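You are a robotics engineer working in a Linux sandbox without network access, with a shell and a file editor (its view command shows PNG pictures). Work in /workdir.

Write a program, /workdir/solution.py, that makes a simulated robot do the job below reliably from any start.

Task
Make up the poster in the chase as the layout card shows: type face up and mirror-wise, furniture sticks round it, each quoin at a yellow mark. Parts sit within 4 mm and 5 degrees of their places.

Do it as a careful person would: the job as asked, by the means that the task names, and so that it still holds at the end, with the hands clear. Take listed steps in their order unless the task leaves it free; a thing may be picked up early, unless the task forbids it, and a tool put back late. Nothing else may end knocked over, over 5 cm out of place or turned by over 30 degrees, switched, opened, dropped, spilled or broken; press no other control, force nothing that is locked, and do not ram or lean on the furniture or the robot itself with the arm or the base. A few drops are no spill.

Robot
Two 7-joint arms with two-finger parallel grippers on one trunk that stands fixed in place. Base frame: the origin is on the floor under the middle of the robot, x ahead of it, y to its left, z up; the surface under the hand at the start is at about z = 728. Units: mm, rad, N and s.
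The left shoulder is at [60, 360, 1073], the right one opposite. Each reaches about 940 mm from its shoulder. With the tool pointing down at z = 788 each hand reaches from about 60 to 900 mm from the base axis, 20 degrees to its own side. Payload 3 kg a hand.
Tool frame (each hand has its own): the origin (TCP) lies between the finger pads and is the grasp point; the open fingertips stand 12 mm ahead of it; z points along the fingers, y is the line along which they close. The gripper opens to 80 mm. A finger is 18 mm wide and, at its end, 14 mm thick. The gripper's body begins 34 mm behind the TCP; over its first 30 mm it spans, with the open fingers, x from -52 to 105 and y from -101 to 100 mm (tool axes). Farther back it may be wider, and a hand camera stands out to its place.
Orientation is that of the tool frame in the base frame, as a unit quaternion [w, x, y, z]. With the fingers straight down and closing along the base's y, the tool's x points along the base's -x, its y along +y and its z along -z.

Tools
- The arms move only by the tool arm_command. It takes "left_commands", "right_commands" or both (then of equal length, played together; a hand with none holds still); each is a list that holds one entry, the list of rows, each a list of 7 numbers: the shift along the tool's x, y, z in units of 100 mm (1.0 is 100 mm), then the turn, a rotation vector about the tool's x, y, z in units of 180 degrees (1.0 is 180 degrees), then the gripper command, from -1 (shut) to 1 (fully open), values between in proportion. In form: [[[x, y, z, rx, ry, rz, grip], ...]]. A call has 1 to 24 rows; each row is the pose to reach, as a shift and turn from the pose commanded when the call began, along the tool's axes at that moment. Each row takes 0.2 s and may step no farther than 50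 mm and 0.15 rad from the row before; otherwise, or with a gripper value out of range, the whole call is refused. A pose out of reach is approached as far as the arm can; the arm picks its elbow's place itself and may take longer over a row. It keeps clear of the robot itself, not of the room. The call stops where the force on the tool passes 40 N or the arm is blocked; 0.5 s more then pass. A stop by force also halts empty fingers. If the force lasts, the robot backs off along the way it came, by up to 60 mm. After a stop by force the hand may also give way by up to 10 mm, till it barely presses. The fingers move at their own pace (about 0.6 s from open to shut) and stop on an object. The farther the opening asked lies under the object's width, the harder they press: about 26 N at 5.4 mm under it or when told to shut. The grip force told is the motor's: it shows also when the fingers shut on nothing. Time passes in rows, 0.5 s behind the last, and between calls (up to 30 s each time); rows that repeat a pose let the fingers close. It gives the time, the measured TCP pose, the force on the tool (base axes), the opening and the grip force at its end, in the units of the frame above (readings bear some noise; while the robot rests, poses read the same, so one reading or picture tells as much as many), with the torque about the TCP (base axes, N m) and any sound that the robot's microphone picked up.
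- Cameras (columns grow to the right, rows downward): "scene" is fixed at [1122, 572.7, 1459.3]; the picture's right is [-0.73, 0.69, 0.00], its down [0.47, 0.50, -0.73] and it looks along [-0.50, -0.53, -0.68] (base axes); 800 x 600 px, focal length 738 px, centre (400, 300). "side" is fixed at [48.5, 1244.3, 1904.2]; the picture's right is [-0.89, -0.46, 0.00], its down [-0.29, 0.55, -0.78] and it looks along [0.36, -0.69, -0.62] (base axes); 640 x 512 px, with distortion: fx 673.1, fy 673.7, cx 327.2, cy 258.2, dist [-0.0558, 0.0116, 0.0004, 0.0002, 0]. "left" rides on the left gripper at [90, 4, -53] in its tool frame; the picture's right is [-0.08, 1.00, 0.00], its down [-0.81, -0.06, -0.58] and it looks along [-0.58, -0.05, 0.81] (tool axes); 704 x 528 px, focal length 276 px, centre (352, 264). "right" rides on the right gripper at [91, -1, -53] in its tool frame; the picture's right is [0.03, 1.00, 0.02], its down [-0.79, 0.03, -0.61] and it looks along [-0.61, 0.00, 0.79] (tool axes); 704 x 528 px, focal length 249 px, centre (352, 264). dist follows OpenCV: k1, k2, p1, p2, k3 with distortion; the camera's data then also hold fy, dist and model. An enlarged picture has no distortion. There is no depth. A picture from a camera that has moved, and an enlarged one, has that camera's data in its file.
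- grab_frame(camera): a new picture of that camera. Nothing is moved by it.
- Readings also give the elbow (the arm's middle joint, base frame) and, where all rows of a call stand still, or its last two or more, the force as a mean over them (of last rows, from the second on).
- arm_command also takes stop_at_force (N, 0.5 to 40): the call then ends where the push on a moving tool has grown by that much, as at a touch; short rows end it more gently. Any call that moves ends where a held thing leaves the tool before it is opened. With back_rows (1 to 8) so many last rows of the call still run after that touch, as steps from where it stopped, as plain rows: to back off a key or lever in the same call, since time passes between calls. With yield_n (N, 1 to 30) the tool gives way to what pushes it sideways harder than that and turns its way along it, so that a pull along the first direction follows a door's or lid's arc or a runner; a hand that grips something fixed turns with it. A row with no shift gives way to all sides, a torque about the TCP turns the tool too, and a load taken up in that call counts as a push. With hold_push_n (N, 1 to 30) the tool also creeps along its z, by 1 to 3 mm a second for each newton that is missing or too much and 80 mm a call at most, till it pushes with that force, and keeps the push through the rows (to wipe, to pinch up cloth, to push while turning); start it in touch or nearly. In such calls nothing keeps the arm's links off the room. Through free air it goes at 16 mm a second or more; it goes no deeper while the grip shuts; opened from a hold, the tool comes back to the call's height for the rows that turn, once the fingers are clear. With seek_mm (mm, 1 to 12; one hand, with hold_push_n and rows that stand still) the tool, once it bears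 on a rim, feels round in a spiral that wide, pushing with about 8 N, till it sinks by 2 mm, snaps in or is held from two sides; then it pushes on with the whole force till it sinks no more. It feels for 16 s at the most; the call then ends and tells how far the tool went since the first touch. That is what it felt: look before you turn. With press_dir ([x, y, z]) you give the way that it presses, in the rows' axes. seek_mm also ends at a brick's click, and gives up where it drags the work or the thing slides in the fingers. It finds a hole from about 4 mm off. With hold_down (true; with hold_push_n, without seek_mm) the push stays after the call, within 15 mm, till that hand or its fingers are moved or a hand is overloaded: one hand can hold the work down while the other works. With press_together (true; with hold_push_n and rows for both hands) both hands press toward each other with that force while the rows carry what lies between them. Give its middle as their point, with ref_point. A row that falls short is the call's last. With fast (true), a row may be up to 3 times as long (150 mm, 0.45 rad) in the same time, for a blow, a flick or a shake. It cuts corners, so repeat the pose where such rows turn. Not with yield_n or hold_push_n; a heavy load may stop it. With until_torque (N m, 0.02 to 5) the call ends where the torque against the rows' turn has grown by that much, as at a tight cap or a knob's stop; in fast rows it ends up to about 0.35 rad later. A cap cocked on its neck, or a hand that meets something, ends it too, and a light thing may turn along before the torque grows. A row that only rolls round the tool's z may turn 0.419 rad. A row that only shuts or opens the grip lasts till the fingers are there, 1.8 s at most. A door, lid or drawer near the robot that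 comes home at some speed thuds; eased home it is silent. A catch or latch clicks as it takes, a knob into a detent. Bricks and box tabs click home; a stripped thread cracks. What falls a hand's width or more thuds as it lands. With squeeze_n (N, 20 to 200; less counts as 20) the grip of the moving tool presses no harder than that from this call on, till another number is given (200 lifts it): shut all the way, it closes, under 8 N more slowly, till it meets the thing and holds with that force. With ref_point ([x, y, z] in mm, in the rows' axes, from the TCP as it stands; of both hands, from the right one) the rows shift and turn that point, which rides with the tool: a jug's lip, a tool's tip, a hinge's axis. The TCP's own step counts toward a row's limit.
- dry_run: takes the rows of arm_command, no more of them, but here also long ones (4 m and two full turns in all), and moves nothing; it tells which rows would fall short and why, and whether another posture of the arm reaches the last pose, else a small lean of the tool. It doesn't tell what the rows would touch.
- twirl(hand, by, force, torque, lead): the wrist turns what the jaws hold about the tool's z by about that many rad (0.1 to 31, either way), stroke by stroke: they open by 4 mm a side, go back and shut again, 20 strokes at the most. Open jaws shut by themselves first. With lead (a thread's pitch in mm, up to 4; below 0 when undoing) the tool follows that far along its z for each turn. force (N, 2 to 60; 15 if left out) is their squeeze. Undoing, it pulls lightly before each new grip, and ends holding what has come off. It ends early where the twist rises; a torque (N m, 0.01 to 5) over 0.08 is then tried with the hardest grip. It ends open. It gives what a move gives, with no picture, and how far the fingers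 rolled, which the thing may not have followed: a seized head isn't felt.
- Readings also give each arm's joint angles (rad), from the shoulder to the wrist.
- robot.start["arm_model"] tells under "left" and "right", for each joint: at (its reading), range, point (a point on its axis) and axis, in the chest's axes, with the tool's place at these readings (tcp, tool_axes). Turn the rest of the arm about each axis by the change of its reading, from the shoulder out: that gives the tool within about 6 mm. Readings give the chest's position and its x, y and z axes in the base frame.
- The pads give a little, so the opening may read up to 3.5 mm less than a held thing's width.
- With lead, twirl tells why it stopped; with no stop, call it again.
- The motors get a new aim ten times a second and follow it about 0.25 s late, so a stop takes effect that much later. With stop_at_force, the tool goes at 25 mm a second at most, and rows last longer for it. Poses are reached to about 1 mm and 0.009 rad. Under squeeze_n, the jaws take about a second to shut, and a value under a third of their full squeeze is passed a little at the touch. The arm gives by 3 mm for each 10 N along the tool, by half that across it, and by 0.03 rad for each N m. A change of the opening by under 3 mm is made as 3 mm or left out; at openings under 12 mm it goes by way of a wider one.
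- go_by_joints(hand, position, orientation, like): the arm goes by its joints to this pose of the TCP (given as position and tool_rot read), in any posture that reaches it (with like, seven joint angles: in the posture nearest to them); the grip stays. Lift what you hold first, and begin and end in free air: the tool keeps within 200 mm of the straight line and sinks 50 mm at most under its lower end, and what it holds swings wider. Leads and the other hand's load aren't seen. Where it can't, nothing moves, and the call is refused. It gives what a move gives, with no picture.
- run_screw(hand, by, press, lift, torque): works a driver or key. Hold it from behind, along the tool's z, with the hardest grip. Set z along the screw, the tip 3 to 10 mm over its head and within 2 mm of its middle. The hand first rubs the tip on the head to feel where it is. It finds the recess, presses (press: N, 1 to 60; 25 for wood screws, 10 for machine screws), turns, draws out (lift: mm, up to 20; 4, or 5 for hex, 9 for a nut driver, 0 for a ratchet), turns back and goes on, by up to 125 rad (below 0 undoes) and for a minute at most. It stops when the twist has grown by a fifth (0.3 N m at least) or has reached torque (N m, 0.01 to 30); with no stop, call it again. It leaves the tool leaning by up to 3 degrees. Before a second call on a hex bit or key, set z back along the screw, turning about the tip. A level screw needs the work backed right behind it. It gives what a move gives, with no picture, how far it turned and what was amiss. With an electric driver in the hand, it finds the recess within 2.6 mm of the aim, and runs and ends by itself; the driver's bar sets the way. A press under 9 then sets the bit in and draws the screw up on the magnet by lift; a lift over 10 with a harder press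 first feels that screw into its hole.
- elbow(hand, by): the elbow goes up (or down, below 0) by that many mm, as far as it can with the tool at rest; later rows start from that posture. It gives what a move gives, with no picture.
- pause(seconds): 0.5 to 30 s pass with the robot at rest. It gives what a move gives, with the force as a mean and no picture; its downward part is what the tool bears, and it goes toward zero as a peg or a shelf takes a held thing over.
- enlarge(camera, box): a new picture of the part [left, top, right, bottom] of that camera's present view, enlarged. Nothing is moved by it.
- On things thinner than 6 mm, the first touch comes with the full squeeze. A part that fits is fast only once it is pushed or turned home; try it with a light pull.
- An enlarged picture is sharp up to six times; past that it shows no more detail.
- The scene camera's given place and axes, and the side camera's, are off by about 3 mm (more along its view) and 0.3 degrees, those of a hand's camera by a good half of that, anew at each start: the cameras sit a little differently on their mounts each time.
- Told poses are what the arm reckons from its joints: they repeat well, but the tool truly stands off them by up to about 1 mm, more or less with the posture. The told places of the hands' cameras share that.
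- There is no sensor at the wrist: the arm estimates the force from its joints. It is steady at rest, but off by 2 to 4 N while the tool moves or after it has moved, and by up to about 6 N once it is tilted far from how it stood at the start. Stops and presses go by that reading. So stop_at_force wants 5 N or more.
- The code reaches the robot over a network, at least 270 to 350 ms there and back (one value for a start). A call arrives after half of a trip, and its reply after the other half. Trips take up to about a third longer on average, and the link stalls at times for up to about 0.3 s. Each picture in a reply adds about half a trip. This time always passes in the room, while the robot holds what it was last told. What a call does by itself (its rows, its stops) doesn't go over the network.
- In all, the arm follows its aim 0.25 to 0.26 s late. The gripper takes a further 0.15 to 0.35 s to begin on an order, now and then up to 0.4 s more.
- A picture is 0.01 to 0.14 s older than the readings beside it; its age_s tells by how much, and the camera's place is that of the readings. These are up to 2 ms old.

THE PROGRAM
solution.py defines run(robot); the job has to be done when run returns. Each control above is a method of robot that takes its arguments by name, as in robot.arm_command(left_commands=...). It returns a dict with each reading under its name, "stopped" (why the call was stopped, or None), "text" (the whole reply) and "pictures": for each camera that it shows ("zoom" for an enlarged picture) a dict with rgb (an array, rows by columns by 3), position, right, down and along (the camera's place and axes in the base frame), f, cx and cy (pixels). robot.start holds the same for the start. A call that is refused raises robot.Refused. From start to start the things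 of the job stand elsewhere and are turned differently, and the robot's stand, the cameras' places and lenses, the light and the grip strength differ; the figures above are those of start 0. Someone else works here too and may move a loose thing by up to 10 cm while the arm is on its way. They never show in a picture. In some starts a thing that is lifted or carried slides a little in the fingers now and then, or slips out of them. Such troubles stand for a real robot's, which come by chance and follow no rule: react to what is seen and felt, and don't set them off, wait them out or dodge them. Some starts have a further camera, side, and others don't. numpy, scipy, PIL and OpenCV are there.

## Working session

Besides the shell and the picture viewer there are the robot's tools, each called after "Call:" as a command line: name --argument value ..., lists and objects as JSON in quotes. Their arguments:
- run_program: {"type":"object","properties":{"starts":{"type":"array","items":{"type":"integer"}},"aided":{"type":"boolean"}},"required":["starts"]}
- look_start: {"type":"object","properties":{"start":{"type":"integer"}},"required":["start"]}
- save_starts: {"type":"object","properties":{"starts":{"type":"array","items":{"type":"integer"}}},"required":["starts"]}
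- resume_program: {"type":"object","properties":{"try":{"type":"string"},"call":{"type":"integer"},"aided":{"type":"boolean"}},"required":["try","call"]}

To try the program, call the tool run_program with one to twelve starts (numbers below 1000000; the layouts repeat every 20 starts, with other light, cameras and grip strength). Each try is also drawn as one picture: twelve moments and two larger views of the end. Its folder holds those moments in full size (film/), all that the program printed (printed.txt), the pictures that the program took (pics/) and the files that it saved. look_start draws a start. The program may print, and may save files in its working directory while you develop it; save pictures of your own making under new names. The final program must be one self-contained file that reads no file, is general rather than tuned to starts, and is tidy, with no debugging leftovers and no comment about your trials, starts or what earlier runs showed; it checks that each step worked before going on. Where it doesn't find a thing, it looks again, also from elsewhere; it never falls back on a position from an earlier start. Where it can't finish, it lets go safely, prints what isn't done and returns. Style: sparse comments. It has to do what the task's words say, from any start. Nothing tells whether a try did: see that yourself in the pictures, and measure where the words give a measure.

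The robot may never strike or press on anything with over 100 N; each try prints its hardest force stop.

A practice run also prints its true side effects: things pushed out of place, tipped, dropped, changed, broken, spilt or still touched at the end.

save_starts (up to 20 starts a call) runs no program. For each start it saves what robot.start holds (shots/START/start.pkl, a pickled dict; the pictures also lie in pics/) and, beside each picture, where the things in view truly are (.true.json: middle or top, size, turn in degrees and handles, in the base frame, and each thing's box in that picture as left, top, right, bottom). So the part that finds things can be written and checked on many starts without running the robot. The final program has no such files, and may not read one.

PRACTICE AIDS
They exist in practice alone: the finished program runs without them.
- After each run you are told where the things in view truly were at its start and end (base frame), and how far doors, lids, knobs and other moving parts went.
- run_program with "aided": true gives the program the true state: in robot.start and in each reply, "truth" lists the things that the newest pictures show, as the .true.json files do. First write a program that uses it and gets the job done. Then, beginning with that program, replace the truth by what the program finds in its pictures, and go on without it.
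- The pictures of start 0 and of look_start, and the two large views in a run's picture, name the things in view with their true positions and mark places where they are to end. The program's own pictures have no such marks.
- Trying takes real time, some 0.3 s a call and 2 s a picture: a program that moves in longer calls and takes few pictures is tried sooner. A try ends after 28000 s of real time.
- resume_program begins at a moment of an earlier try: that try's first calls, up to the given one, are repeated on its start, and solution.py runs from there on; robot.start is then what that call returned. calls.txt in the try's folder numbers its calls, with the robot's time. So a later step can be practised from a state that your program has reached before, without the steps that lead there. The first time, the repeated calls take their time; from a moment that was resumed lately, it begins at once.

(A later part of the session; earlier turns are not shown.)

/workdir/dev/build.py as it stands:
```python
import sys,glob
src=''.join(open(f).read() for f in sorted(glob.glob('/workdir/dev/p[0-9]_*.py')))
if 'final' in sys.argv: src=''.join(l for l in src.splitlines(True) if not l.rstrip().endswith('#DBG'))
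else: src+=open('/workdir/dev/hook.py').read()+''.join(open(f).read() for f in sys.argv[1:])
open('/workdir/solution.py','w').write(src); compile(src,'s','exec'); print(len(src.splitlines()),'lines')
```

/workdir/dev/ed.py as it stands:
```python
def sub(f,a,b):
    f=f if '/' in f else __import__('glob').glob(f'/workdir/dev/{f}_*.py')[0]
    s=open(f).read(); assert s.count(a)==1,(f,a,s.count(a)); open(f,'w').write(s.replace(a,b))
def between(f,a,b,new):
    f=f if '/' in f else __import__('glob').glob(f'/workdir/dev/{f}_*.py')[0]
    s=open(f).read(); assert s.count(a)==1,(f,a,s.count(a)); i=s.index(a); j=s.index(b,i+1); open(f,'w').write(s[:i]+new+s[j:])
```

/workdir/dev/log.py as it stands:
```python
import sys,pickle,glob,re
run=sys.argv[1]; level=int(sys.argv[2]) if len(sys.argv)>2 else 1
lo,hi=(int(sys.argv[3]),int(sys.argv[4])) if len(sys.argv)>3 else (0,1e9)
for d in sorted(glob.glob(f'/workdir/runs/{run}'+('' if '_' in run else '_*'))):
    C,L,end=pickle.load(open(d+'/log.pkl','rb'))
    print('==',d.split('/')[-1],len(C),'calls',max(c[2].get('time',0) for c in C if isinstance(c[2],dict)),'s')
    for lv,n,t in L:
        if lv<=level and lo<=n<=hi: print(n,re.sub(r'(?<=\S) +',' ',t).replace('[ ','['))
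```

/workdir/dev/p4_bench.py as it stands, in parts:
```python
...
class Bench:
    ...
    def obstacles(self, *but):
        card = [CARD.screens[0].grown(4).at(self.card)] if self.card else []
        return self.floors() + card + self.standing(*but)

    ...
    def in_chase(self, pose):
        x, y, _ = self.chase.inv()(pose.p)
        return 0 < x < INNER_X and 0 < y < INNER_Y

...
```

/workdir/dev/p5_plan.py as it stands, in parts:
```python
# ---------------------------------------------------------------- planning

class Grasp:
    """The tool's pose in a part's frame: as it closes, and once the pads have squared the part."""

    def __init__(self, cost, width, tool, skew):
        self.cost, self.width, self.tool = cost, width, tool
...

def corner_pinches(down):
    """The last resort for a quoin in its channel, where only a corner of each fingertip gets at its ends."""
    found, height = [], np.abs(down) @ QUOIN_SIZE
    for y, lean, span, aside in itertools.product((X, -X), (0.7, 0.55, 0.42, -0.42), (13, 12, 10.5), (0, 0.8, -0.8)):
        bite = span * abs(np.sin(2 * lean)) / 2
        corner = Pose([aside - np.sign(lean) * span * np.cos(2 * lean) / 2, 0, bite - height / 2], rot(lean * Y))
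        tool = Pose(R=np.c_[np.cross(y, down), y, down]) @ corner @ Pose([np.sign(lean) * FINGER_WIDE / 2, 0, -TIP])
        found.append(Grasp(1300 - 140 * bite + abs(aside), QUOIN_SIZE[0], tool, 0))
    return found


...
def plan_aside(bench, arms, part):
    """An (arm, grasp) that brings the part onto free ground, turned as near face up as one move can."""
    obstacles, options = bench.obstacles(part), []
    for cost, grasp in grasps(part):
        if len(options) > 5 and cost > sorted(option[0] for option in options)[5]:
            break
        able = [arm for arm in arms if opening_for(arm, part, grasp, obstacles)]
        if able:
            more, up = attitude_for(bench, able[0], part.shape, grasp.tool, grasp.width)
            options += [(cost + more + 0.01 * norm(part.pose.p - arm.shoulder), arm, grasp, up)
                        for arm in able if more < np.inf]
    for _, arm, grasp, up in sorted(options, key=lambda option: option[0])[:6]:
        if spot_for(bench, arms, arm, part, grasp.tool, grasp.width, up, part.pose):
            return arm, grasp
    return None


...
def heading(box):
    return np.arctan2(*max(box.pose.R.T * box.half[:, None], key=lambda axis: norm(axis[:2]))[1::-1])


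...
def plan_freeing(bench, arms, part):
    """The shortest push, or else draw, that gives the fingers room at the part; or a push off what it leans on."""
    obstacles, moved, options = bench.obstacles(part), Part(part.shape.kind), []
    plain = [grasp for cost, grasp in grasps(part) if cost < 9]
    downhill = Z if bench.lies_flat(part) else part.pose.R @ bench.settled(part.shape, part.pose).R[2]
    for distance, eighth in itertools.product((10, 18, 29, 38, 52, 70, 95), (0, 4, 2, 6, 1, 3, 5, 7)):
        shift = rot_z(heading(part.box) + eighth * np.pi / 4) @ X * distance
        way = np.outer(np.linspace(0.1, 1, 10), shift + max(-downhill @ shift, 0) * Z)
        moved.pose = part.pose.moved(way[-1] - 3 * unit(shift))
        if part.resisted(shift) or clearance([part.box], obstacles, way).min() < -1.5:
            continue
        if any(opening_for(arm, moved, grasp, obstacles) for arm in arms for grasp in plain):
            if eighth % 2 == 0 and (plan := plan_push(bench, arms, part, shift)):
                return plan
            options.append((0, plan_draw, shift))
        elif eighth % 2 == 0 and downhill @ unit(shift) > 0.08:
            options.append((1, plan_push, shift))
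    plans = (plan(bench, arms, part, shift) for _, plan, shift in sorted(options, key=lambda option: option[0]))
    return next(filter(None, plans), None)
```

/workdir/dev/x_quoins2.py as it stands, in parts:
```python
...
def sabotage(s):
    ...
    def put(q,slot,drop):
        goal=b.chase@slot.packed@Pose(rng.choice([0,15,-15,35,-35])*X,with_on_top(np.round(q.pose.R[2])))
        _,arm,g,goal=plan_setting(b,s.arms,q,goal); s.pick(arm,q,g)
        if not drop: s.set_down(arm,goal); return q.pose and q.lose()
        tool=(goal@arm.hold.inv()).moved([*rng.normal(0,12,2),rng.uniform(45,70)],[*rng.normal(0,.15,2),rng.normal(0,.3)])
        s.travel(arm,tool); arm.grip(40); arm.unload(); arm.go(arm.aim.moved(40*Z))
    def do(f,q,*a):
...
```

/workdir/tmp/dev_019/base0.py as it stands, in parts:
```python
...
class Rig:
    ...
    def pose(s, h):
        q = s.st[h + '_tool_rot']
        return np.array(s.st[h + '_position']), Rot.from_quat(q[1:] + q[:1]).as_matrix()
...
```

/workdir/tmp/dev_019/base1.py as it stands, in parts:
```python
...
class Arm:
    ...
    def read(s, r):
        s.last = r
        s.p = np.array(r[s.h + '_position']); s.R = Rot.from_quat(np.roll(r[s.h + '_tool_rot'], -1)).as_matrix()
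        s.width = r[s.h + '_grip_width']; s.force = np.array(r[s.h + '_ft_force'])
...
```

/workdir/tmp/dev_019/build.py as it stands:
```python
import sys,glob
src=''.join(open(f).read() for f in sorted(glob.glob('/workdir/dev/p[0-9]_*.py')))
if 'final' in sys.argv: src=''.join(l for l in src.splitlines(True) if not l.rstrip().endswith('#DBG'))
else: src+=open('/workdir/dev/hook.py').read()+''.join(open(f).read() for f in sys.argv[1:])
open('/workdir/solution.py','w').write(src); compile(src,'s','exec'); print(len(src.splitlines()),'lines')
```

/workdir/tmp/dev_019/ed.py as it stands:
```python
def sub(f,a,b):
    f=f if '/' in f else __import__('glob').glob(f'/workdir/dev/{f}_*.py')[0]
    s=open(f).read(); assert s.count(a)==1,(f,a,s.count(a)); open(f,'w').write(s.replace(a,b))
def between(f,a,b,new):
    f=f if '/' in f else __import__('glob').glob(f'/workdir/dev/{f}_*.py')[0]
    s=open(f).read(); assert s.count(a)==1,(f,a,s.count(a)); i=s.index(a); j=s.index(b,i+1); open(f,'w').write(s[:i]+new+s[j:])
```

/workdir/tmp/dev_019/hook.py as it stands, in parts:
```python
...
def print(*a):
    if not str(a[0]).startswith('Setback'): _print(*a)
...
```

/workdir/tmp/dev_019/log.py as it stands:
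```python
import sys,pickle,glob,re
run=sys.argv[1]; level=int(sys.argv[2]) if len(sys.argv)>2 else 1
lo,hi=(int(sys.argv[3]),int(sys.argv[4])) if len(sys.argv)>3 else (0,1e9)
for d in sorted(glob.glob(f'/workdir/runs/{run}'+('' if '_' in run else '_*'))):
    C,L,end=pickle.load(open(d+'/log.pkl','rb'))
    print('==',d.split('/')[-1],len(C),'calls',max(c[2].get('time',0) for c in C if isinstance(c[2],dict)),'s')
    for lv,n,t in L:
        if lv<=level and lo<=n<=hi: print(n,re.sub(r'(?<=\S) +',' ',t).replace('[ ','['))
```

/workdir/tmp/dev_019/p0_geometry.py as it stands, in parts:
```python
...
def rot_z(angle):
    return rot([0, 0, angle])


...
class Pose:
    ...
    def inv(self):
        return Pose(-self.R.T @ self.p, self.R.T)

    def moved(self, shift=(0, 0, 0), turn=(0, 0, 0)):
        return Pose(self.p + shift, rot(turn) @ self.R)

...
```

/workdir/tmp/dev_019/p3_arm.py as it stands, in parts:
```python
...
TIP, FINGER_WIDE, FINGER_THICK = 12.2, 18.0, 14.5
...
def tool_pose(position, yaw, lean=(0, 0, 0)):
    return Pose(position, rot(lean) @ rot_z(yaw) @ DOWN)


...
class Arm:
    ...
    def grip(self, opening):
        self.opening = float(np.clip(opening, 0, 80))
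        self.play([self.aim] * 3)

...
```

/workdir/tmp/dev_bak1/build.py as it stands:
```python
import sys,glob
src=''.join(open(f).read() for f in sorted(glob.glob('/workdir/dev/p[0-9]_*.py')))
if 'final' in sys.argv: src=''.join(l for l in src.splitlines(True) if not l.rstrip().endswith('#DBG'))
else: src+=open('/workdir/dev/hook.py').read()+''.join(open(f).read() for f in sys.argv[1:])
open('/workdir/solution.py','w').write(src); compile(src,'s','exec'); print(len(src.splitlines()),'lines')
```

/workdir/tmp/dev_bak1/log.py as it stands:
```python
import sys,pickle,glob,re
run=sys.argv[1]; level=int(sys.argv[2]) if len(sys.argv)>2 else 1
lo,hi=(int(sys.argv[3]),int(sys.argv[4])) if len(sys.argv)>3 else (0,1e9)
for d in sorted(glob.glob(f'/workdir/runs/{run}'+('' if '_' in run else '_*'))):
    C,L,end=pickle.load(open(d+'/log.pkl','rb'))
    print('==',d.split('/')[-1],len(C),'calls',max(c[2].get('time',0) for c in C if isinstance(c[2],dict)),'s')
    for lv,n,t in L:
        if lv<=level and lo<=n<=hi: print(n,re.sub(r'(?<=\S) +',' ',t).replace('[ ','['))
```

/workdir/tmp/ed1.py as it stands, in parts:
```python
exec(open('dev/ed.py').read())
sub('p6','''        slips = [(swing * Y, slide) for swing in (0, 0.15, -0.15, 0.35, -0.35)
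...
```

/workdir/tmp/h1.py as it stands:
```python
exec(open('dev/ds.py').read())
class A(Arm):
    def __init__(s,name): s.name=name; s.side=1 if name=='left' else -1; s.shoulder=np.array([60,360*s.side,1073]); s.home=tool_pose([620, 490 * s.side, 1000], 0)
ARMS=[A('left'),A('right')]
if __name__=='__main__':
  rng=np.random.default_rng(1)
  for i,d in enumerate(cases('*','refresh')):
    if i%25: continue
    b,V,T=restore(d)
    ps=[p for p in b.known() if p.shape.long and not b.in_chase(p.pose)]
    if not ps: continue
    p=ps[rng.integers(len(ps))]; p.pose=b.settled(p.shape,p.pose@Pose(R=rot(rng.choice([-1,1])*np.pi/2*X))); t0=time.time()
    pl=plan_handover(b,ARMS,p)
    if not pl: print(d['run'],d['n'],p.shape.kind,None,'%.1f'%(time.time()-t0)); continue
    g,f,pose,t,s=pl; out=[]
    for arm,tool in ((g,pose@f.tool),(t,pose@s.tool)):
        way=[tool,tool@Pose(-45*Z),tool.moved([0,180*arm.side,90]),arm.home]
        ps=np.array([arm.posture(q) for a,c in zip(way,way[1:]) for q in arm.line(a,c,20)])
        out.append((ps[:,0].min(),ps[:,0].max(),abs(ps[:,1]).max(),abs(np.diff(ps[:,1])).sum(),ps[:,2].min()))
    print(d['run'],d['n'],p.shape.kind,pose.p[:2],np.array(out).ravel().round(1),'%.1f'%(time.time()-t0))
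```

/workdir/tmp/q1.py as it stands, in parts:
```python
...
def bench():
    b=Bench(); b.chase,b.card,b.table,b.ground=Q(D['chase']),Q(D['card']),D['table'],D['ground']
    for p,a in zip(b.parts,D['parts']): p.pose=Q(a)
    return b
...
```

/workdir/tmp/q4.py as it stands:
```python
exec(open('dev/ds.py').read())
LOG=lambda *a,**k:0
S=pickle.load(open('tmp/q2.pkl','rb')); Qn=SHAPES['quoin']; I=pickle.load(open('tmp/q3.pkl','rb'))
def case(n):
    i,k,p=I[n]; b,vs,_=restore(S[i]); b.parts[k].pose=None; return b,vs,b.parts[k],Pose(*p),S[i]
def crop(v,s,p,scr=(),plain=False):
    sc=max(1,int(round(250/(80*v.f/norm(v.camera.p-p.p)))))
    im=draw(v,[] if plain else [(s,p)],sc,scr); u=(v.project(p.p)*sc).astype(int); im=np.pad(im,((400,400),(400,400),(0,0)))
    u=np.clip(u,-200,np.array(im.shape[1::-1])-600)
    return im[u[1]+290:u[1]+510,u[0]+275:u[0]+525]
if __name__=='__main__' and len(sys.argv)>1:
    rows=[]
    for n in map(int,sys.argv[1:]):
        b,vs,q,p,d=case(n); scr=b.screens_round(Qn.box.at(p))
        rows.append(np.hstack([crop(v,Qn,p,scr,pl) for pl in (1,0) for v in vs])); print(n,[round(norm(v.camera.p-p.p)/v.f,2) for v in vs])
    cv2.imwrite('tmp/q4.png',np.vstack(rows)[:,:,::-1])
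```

Call:
run_program --starts '[2215,105,113,26610]' --aided true

```text
start 2215: the program ran to its end; ended at 1910 s after 674 calls; force stops 0; side effects: fm quoin1 on the floor; picture: runs/035_start2215/film.png
truly, at the start (base frame, mm): wide furniture stick middle [811.0, -91.0, 733.0], turned 123.0 degrees; wide furniture stick middle [558.0, -122.0, 733.0], turned 88.0 degrees; poster letter t middle [464.0, 310.0, 736.0], turned -162.0 degrees; poster letter n middle [643.0, 335.0, 736.0], turned 173.0 degrees; poster letter i middle [563.0, 309.0, 736.0], turned -84.0 degrees; poster letter r middle [506.0, 392.0, 736.0], turned 90.0 degrees; poster letter p middle [704.0, 508.0, 736.0], turned 152.0 degrees; star ornament middle [462.0, 476.0, 736.0], turned -101.0 degrees; poster letter e middle [404.0, 303.0, 736.0], turned -167.0 degrees; poster letter l middle [444.0, 173.0, 736.0], turned -178.0 degrees; poster letter a middle [400.0, 474.0, 736.0], turned 68.0 degrees; poster letter s middle [533.0, -246.0, 736.0], turned -54.0 degrees; thick brass rule middle [472.0, -100.0, 736.0], turned 74.0 degrees; narrow furniture stick middle [715.0, -130.0, 733.0], turned 96.0 degrees; narrow furniture stick middle [624.0, -129.0, 733.0], turned 110.0 degrees; poster quoin middle [416.0, 39.0, 733.0], turned 119.0 degrees
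truly, at the end (base frame, mm): wide furniture stick middle [677.0, 144.0, 739.0], turned 103.0 degrees; wide furniture stick middle [602.0, 209.0, 739.0], turned -167.0 degrees; poster letter t middle [634.0, 191.0, 742.0], turned -77.0 degrees; poster letter n middle [641.0, 161.0, 742.0], turned -77.0 degrees; poster letter i middle [646.0, 137.0, 742.0], turned -77.0 degrees; poster letter r middle [651.0, 114.0, 742.0], turned -77.0 degrees; poster letter p middle [658.0, 84.0, 742.0], turned -77.0 degrees; star ornament middle [587.0, 183.0, 742.0], turned -77.0 degrees; poster letter e middle [592.0, 158.0, 742.0], turned -77.0 degrees; poster letter l middle [598.0, 132.0, 742.0], turned -77.0 degrees; poster letter a middle [604.0, 103.0, 742.0], turned -77.0 degrees; poster letter s middle [611.0, 73.0, 742.0], turned -77.0 degrees; thick brass rule middle [623.0, 132.0, 742.0], turned 103.0 degrees; narrow furniture stick middle [634.0, 57.0, 739.0], turned -168.0 degrees; narrow furniture stick middle [572.0, 121.0, 739.0], turned -77.0 degrees; poster quoin middle [826.0, -1851.0, 3.0], turned -7.0 degrees
Not done: right quoin

start 105: the program ran to its end; ended at 1507 s after 643 calls; force stops 0; side effects: none; picture: runs/035_start105/film.png
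truly, at the start (base frame, mm): wide furniture stick middle [612.0, -258.0, 738.0], turned 110.0 degrees; wide furniture stick middle [563.0, -309.0, 738.0], turned 91.0 degrees; poster letter t middle [640.0, 208.0, 742.0], turned 76.0 degrees; poster letter n middle [783.0, 262.0, 742.0], turned -41.0 degrees; poster letter i middle [521.0, 266.0, 742.0], turned 86.0 degrees; poster letter r middle [602.0, 288.0, 742.0], turned 32.0 degrees; poster letter p middle [750.0, 178.0, 742.0], turned -2.0 degrees; star ornament middle [442.0, -241.0, 742.0], turned 20.0 degrees; poster letter e middle [519.0, 422.0, 742.0], turned -126.0 degrees; poster letter l middle [438.0, 326.0, 742.0], turned 114.0 degrees; poster letter a middle [452.0, -164.0, 742.0], turned 66.0 degrees; poster letter s middle [436.0, 234.0, 742.0], turned -92.0 degrees; thick brass rule middle [770.0, 1.0, 742.0], turned -62.0 degrees; narrow furniture stick middle [755.0, -164.0, 738.0], turned 90.0 degrees; narrow furniture stick middle [691.0, -256.0, 738.0], turned 82.0 degrees; poster quoin middle [488.0, 358.0, 739.0], turned 159.0 degrees
truly, at the end (base frame, mm): wide furniture stick middle [658.0, -5.0, 744.0], turned 104.0 degrees; wide furniture stick middle [581.0, 58.0, 744.0], turned -166.0 degrees; poster letter t middle [614.0, 41.0, 748.0], turned -76.0 degrees; poster letter n middle [621.0, 10.0, 748.0], turned -76.0 degrees; poster letter i middle [627.0, -13.0, 748.0], turned 104.0 degrees; poster letter r middle [633.0, -36.0, 748.0], turned -76.0 degrees; poster letter p middle [640.0, -66.0, 748.0], turned -76.0 degrees; star ornament middle [567.0, 32.0, 748.0], turned -76.0 degrees; poster letter e middle [573.0, 7.0, 748.0], turned -76.0 degrees; poster letter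 l middle [579.0, -19.0, 748.0], turned -76.0 degrees; poster letter a middle [586.0, -48.0, 748.0], turned -76.0 degrees; poster letter s middle [594.0, -78.0, 748.0], turned -76.0 degrees; thick brass rule middle [604.0, -19.0, 748.0], turned -76.0 degrees; narrow furniture stick middle [554.0, -31.0, 744.0], turned 104.0 degrees; narrow furniture stick middle [617.0, -94.0, 744.0], turned -166.0 degrees; poster quoin middle [539.0, -35.0, 745.0], turned -76.0 degrees
The forme is made up.

start 113: the program ran to its end; ended at 1455 s after 628 calls; force stops 0; side effects: none; picture: runs/035_start113/film.png
truly, at the start (base frame, mm): wide furniture stick middle [733.0, -202.0, 737.0], turned -84.0 degrees; wide furniture stick middle [553.0, -229.0, 737.0], turned -95.0 degrees; poster letter t middle [797.0, 164.0, 740.0], turned -46.0 degrees; poster letter n middle [708.0, 430.0, 740.0], turned -83.0 degrees; poster letter i middle [812.0, 253.0, 740.0], turned 1.0 degrees; poster letter r middle [509.0, -333.0, 740.0], turned 83.0 degrees; poster letter p middle [669.0, 319.0, 740.0], turned 136.0 degrees; star ornament middle [504.0, 298.0, 740.0], turned -61.0 degrees; poster letter e middle [603.0, 204.0, 740.0], turned 78.0 degrees; poster letter l middle [576.0, 339.0, 740.0], turned 101.0 degrees; poster letter a middle [725.0, 276.0, 740.0], turned 150.0 degrees; poster letter s middle [509.0, 116.0, 740.0], turned 105.0 degrees; thick brass rule middle [474.0, -176.0, 740.0], turned -75.0 degrees; narrow furniture stick middle [686.0, -253.0, 737.0], turned -92.0 degrees; narrow furniture stick middle [610.0, -189.0, 737.0], turned -97.0 degrees; poster quoin middle [474.0, -29.0, 737.0], turned -101.0 degrees
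truly, at the end (base frame, mm): wide furniture stick middle [739.0, 65.0, 743.0], turned -74.0 degrees; wide furniture stick middle [660.0, 125.0, 743.0], turned -164.0 degrees; poster letter t middle [694.0, 109.0, 746.0], turned -74.0 degrees; poster letter n middle [702.0, 79.0, 746.0], turned -74.0 degrees; poster letter i middle [709.0, 56.0, 746.0], turned -74.0 degrees; poster letter r middle [716.0, 33.0, 746.0], turned -74.0 degrees; poster letter p middle [725.0, 4.0, 746.0], turned -74.0 degrees; star ornament middle [647.0, 98.0, 746.0], turned -74.0 degrees; poster letter e middle [654.0, 73.0, 746.0], turned -74.0 degrees; poster letter l middle [662.0, 48.0, 746.0], turned -74.0 degrees; poster letter a middle [670.0, 20.0, 746.0], turned -74.0 degrees; poster letter s middle [679.0, -10.0, 746.0], turned -74.0 degrees; thick brass rule middle [686.0, 50.0, 746.0], turned 106.0 degrees; narrow furniture stick middle [702.0, -26.0, 743.0], turned -164.0 degrees; narrow furniture stick middle [637.0, 35.0, 743.0], turned -74.0 degrees; poster quoin middle [613.0, 63.0, 743.0], turned -74.0 degrees
Not done: foot quoin

start 26610: the program ran to its end; ended at 1429 s after 554 calls; force stops 0; side effects: none; picture: runs/035_start26610/film.png
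truly, at the start (base frame, mm): wide furniture stick middle [734.0, -128.0, 732.0], turned -83.0 degrees; wide furniture stick middle [650.0, -173.0, 732.0], turned -113.0 degrees; poster letter t middle [554.0, -355.0, 736.0], turned 154.0 degrees; poster letter n middle [460.0, 255.0, 736.0], turned -116.0 degrees; poster letter i middle [717.0, 269.0, 736.0], turned 51.0 degrees; poster letter r middle [562.0, 319.0, 736.0], turned 61.0 degrees; poster letter p middle [589.0, 428.0, 736.0], turned -9.0 degrees; star ornament middle [552.0, 247.0, 736.0], turned 68.0 degrees; poster letter e middle [457.0, 315.0, 736.0], turned 2.0 degrees; poster letter l middle [648.0, 202.0, 736.0], turned 65.0 degrees; poster letter a middle [466.0, 459.0, 736.0], turned -11.0 degrees; poster letter s middle [444.0, 25.0, 736.0], turned -13.0 degrees; thick brass rule middle [595.0, -188.0, 736.0], turned -94.0 degrees; narrow furniture stick middle [542.0, -232.0, 732.0], turned -90.0 degrees; narrow furniture stick middle [425.0, -199.0, 732.0], turned -92.0 degrees; poster quoin middle [417.0, -66.0, 733.0], turned -157.0 degrees
truly, at the end (base frame, mm): wide furniture stick middle [654.0, 43.0, 738.0], turned 87.0 degrees; wide furniture stick middle [599.0, 126.0, 738.0], turned 177.0 degrees; poster letter t middle [626.0, 100.0, 742.0], turned -93.0 degrees; poster letter n middle [624.0, 69.0, 742.0], turned -93.0 degrees; poster letter i middle [623.0, 44.0, 742.0], turned 87.0 degrees; poster letter r middle [621.0, 21.0, 742.0], turned -93.0 degrees; poster letter p middle [620.0, -10.0, 742.0], turned -93.0 degrees; star ornament middle [578.0, 105.0, 742.0], turned -93.0 degrees; poster letter e middle [577.0, 79.0, 742.0], turned -93.0 degrees; poster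 letter l middle [575.0, 53.0, 742.0], turned -93.0 degrees; poster letter a middle [573.0, 24.0, 742.0], turned -93.0 degrees; poster letter s middle [572.0, -7.0, 742.0], turned -93.0 degrees; thick brass rule middle [599.0, 46.0, 742.0], turned -93.0 degrees; narrow furniture stick middle [589.0, -30.0, 738.0], turned 177.0 degrees; narrow furniture stick middle [547.0, 49.0, 738.0], turned -93.0 degrees; poster quoin middle [623.0, -47.0, 738.0], turned -3.0 degrees
Not done: right quoin
```

```bash
cd /workdir && for r in 2215 105 113 26610; do echo == $r; python3 dev/log.py 035_start$r 2 | cut -c1-125 | sed -n '/SABOTAGE /p;/SABOTAGED/,$p' | grep -v "refresh [^q]\|chase\|tumbled\|entry\|inspect" | sed 's/array//g' | head -32; done
```

```text
== 2215
369 SABOTAGE [np.str_('dropside'), np.str_('dropside')]
427 SABOTAGED
427 CHORE hunt ['quoin'] 1
445    found 3 None
445 CHORE hunt ['quoin'] 1
451    found 1 ('0.79', ([605.03, 34.25, 23.71]), ([-0. , -0.71, -0.71]))
451 CHORE hunt ['quoin'] 2
499    found 5 None
499 CHORE hunt ['quoin'] 3
541    found 4 None
541 CHORE hunt ['quoin'] 4
583    found 4 None
583 CHORE fill ['foot quoin'] 1
589    gripped -0.6000000000000014 [1.07 -0.5 -0.04]
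590 CHORE lay_aside ['left'] 1
590    aside quoin [0. -1. 0.] [480. -20. 732.54]
594    hold 0.89 50 [-0.98 0.13 -0.4 ] [-0.18 -11.22 0.34]
601 CHORE fill ['foot quoin'] 2
610    gripped -0.3999999999999986 [-0.41 0.44 0.26]
611 CHORE lay_aside ['right'] 1
611    aside quoin [0. -0.41 0.91] [440. 20. 735.25]
613    hold 0.82 50 [0.74 0.06 -0.26] [-0.2 2.65 0.36]
620 CHORE nudge ['foot stick', 'narrow'] 1
624    slide narrow [1.62 0.36 0. ] press 0 short 0.1 [0.08 -0.34 0. ]
628 CHORE hunt ['rule'] 1
634    found 1 ('0.78', ([623.26, 132.28, 17.54]), ([-0., -0., 1.]))
640 CHORE nudge ['foot stick', 'narrow'] 2
644    slide narrow [1.47 0.33 0. ] press 0 short 0.0 [-0.08 0.34 0. ]
655 CHORE fill ['foot quoin'] 3
655 foot quoin left short 0.0 [0. 0. 11.35] [441. 18. 733.]
661    gripped -0.3999999999999986 [-0.03 0. 0.22]
664    hold 0.89 52 [0.74 -0.1 -0.74] [0.02 -1.15 -0.06]
== 105
387 SABOTAGE [np.str_('side'), np.str_('dropside')]
450 SABOTAGED
450 CHORE hunt ['quoin'] 1
457    found 1 ('0.80', ([543. , -50.27, 14.17]), ([0., 0., -1.]))
457 CHORE hunt ['P'] 1
463    found 1 ('0.74', ([641.4 , -66.23, 17.97]), ([0., 0., 1.]))
463 CHORE hunt ['rule'] 1
469    found 1 ('0.77', ([605.06, -18.8 , 18.33]), ([-0., -0., 1.]))
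469 CHORE hunt ['wide'] 1
475    found 1 ('0.94', ([659.07, -5.97, 14.76]), ([-0., 0., -1.]))
475 CHORE hunt ['narrow'] 1
481    found 1 ('0.89', ([621.63, -94.52, 22.55]), ([0.13, -0.03, 0.99]))
481 CHORE hunt ['quoin'] 1
487    found 1 ('0.96', ([559.9 , 178.39, 8.77]), ([-0., 1., -0.]))
493 CHORE rearrange ['narrow'] 1
501    gripped -0.8000000000000007 [0.03 0.4 -0.15]
502 CHORE lay_aside ['right'] 1
502    aside narrow [0. 0. 1.] [440. -80. 738.3]
504    hold 0.92 42 [-1.7 -0.05 0.34] [0.4 -0.9 -0.49]
511 CHORE rearrange ['quoin'] 1
519    gripped -0.5 [0.17 0.23 -0.03]
520 CHORE lay_aside ['left'] 1
520    aside quoin [0. 0. -1.] [460. 140. 738.45]
522    hold 0.91 50 [-1.22 0.01 0.74] [-0.15 2.05 0.1 ]
529 CHORE rearrange ['quoin'] 1
534    refresh quoin [0.51 0.6 ] 0.55 [-0.91 0.23 -0.13]
538    gripped -0.29999999999999716 [-0.15 0.38 0.1 ]
539 CHORE lay_aside ['right'] 1
539    aside quoin [0. 0.41 0.91] [620. 180. 741.01]
542    hold 0.86 49 [-0.29 0.01 0.1 ] [-0.01 -2.13 -0.01]
549 CHORE rearrange ['quoin'] 2
557    gripped -0.5 [0.35 -0.51 0.21]
== 113
332 SABOTAGE [np.str_('side'), np.str_('side')]
404 SABOTAGED
404 CHORE hunt ['quoin'] 1
410    found 1 ('0.89', ([707.63, -39.51, 13.82]), ([-0., -1., 0.]))
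410 CHORE hunt ['quoin'] 1
416    found 1 ('0.87', ([612.24, 63.43, 14.22]), ([0., 1., 0.]))
416 CHORE rearrange ['quoin'] 1
416 SETBACK no way to take hold of the quoin
416 CHORE hunt ['quoin'] 1
422    found 1 ('0.85', ([612.02, 63.63, 13.96]), ([-0., -1., -0.]))
428    refresh quoin [0.6 0.59] 0.55 [0.19 0.1 0.31]
428 CHORE rearrange ['quoin'] 2
428 SETBACK no way to take hold of the quoin
428 CHORE hunt ['quoin'] 1
434    found 1 ('0.85', ([611.96, 63.65, 13.93]), ([-0., -1., -0.]))
440    refresh quoin [0.59 0.58] 0.54 [0.25 0.07 0.29]
440 CHORE rearrange ['quoin'] 3
440 SETBACK no way to take hold of the quoin
440 CHORE hunt ['quoin'] 1
446    found 1 ('0.85', ([611.99, 63.6 , 13.97]), ([-0., -1., -0.]))
452    refresh quoin [0.66 0.66] 0.63 [0.34 0.14 0.33]
452 CHORE rearrange ['quoin'] 4
452 SETBACK no way to take hold of the quoin
452 CHORE hunt ['quoin'] 1
458    found 1 ('0.87', ([612.05, 63.64, 13.91]), ([0., -1., 0.]))
464    refresh quoin [0.6 0.59] 0.55 [0.14 0.08 0.32]
464 CHORE rearrange ['quoin'] 5
464 SETBACK no way to take hold of the quoin
464 CHORE hunt ['quoin'] 1
470    found 1 ('0.86', ([612.05, 63.65, 13.96]), ([0., 1., -0.]))
476    refresh quoin [0.61 0.6 ] 0.56 [0.2 0.1 0.34]
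476 CHORE fill ['foot quoin'] 1
== 26610
337 SABOTAGE [np.str_('dropside'), np.str_('side')]
403 SABOTAGED
403 CHORE hunt ['quoin'] 1
428    found 4 ('0.73', ([623.76, -46.93, 14.11]), ([-0., -1., -0.]))
428 CHORE hunt ['quoin'] 1
434    found 1 None
434 CHORE hunt ['quoin'] 2
454    found 2 ('0.84', ([619.99, 489.55, 8.47]), ([0., 1., 0.]))
454 CHORE rearrange ['quoin'] 1
454 SETBACK no way to take hold of the quoin
454 CHORE hunt ['quoin'] 1
461    found 1 ('0.88', ([623.8 , -46.62, 14.22]), ([0., 1., -0.]))
467 CHORE rearrange ['quoin'] 2
467 SETBACK no way to take hold of the quoin
467 CHORE hunt ['quoin'] 1
473    found 1 ('0.90', ([623.9 , -46.61, 14.09]), ([0., 1., -0.]))
479 CHORE rearrange ['quoin'] 3
479 SETBACK no way to take hold of the quoin
479 CHORE hunt ['quoin'] 1
485    found 1 ('0.88', ([623.82, -46.62, 14.23]), ([0., -1., 0.]))
491 CHORE rearrange ['quoin'] 4
491 SETBACK no way to take hold of the quoin
491 CHORE hunt ['quoin'] 1
497    found 1 ('0.87', ([623.78, -46.66, 14.33]), ([-0., -1., -0.]))
503 CHORE rearrange ['quoin'] 5
503 SETBACK no way to take hold of the quoin
503 CHORE hunt ['quoin'] 1
509    found 1 ('0.90', ([623.83, -46.63, 14.21]), ([-0., 1., 0.]))
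515 CHORE fill ['foot quoin'] 1
523    gripped -0.5 [-0.42 0.07 0.19]
524 CHORE lay_aside ['left'] 1
524    aside quoin [0. 0.3 0.96] [600. 420. 734.64]
```

```bash
cd /workdir && python3 - <<'E'
exec(open('dev/ed.py').read())
sub('p5','Grasp(1300 - 140 * bite + abs(aside),','Grasp(LAST_RESORT + 140 * (7 - bite) + abs(aside),')
sub('p5','"""The last resort for a quoin in its channel, where only','"""For a quoin in its channel, where only')
sub('p5','''planning

class Grasp:''','''planning

LAST_RESORT = 300


class Grasp:''')
sub('p5','if cost < 9]','if cost < 9 or cost > LAST_RESORT]')
sub('dev/x_quoins2.py','arm.grip(40)','arm.grip(80)')
E
cat > tmp/q12.py <<'E'
__name__='x'; exec(open('tmp/h1.py').read()); exec(open('tmp/q4.py').read())
for n in (9,20,38,63,84):
    b,vs,q,p,d=case(n); q.pose=p; c=b.chase.inv()(p.p); foot=c[1]<15
    for o in b.parts:
        if o.pose and o.pose.p[2]>b.table+40: o.pose=None
    for x in ((47.5,55,62,66,116,125,133) if foot else (26.5,35,44,100,115.5)):
        q.pose=p.moved(b.chase.R@((x-c[0])*X if foot else (x-c[1])*Y)); t0=time.time(); pl=plan_aside(b,ARMS,q)
        if pl: print(n,x,'grasp'); continue
        pl=plan_freeing(b,ARMS,q)
        print(n,x,pl and ((pl[0].p-q.pose.p)@b.chase.R,pl[3]),'%.1fs'%(time.time()-t0))
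E
python3 tmp/q12.py | sed 's/np.float64//;s/array//' | paste - - -
```

```text
9 47.5 (([29.  ,  0.18, -0.03]), 3.2) 5.8s	9 55 (([18.  ,  0.11, -0.02]), 3.2) 5.7s	9 62 (([10.  ,  0.06, -0.01]), 3.2) 6.7s
9 66 grasp	9 116 grasp	9 125 (([-18.  ,  -0.11,   0.02]), 3.2) 6.4s
9 133 (([-29.  ,  -0.18,   0.03]), 3.2) 6.1s	20 47.5 (([29.  , -0.3 , -0.02]), 3.2) 6.3s	20 55 (([18.  , -0.19, -0.01]), 3.2) 6.2s
20 62 (([10.  , -0.1 , -0.01]), 3.2) 7.1s	20 66 (([10.  , -0.1 , -0.01]), 3.2) 7.6s	20 116 grasp
20 125 (([-18.  ,   0.19,   0.01]), 3.2) 5.5s	20 133 (([-29.  ,   0.3 ,   0.02]), 3.2) 4.7s	38 26.5 (([-0.02, 29.  , -0.07]), 3.2) 5.9s
38 35 (([-0.01, 18.  , -0.04]), 3.2) 6.2s	38 44 (([-0.01, 10.  , -0.02]), 3.2) 6.8s	38 100 (([  0.01, -10.  ,   0.02]), 3.2) 5.0s
38 115.5 (([  0.02, -29.  ,   0.07]), 3.2) 4.1s	63 47.5 (([29.  ,  0.38, -0.01]), 3.2) 6.5s	63 55 (([18.  ,  0.23, -0.01]), 3.2) 6.5s
63 62 (([10.  ,  0.13, -0.  ]), 3.2) 7.2s	63 66 grasp	63 116 grasp
63 125 (([-18.  ,  -0.23,   0.01]), 3.2) 7.1s	63 133 (([-29.  ,  -0.38,   0.01]), 3.2) 6.5s	84 26.5 (([ 0.22, 29.  , -0.03]), 3.2) 6.7s
84 35 (([ 0.14, 18.  , -0.02]), 3.2) 7.1s	84 44 (([ 0.08, 10.  , -0.01]), 3.2) 7.8s	84 100 (([ -0.08, -10.  ,   0.01]), 3.2) 7.0s
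84 115.5 (([ -0.22, -29.  ,   0.03]), 3.2) 5.9s		
```

```bash
cd /workdir && python3 - <<'E'
exec(open('dev/ed.py').read())
sub('p5','''    obstacles, options = bench.obstacles(part), []
    for arm, quarter, offset in itertools.product(arms, range(4), (0, 3, -3, 6, -6, 9, -9, 11, -11)):
        yaw = heading(part.box) + quarter * np.pi / 2
        first = tool_pose(part.pose.p + rot_z(yaw) @ X * offset, yaw)
''','''    obstacles, options = bench.obstacles(part), []
    leans = (0.25, -0.25) if part.shape.kind == "quoin" and bench.in_chase(part.pose) else (0,)
    for arm, quarter, offset, lean in itertools.product(arms, range(4), (0, 3, -3, 6, -6, 9, -9, 11, -11), leans):
        yaw = heading(part.box) + quarter * np.pi / 2
        first = tool_pose(part.pose.p + rot_z(yaw) @ X * offset, yaw, lean * rot_z(yaw) @ Y) @ on_corner(lean)
''')
sub('p5','''        tool = Pose(R=np.c_[np.cross(y, down), y, down]) @ corner @ Pose([np.sign(lean) * FINGER_WIDE / 2, 0, -TIP])
''','''        tool = Pose(R=np.c_[np.cross(y, down), y, down]) @ corner @ on_corner(lean)
''')
sub('p5','''def corner_pinches(''','''def on_corner(lean):
    """The tool's place as seen from the lowest corner of its fingertips."""
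    return Pose([np.sign(lean) * FINGER_WIDE / 2, 0, -TIP])


def corner_pinches(''')
E
sed -i 's/for n in (9,20,38,63,84)/for n in (20,84)/; s/,pl\[3\]),/,pl[3],(pl[2][0].p-q.pose.p)@b.chase.R,yaw_and_lean(pl[2][0])[1]@b.chase.R),/' tmp/q12.py; python3 tmp/q12.py | sed 's/np.float64//;s/array//g' | tr -s ' '; python3 dev/build.py dev/x_quoins2.py
```

```text
20 47.5 (([29. , -0.3 , -0.02]), 3.2, ([-0.05, -5.63, 22.07]), ([-0.25, 0. , 0. ])) 6.5s
20 55 (([18. , -0.19, -0.01]), 3.2, ([-0.05, -5.63, 22.07]), ([-0.25, 0. , 0. ])) 6.3s
20 62 (([10. , -0.1 , -0.01]), 3.2, ([-0.05, -5.63, 22.07]), ([-0.25, 0. , 0. ])) 7.0s
20 66 (([10. , -0.1 , -0.01]), 3.2, ([-0.05, -5.63, 22.07]), ([-0.25, 0. , 0. ])) 7.5s
20 116 grasp
20 125 (([-18. , 0.19, 0.01]), 3.2, ([-0.05, -5.63, 22.07]), ([-0.25, 0. , 0. ])) 5.4s
20 133 (([-29. , 0.3 , 0.02]), 3.2, ([-0.05, -5.63, 22.07]), ([-0.25, 0. , 0. ])) 4.6s
84 26.5 (([ 0.22, 29. , -0.03]), 3.2, ([ 5.73, -0.02, 22.04]), ([-0. , -0.25, 0. ])) 6.4s
84 35 (([ 0.14, 18. , -0.02]), 3.2, ([ 5.73, -0.02, 22.04]), ([-0. , -0.25, 0. ])) 6.7s
84 44 (([ 0.08, 10. , -0.01]), 3.2, ([ 5.73, -0.02, 22.04]), ([-0. , -0.25, 0. ])) 7.8s
84 100 (([ -0.08, -10. , 0.01]), 3.2, ([ 5.73, -0.02, 22.04]), ([-0. , -0.25, 0. ])) 6.7s
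84 115.5 (([ -0.22, -29. , 0.03]), 3.2, ([ 5.73, -0.02, 22.04]), ([-0. , -0.25, 0. ])) 6.0s
1860 lines
```

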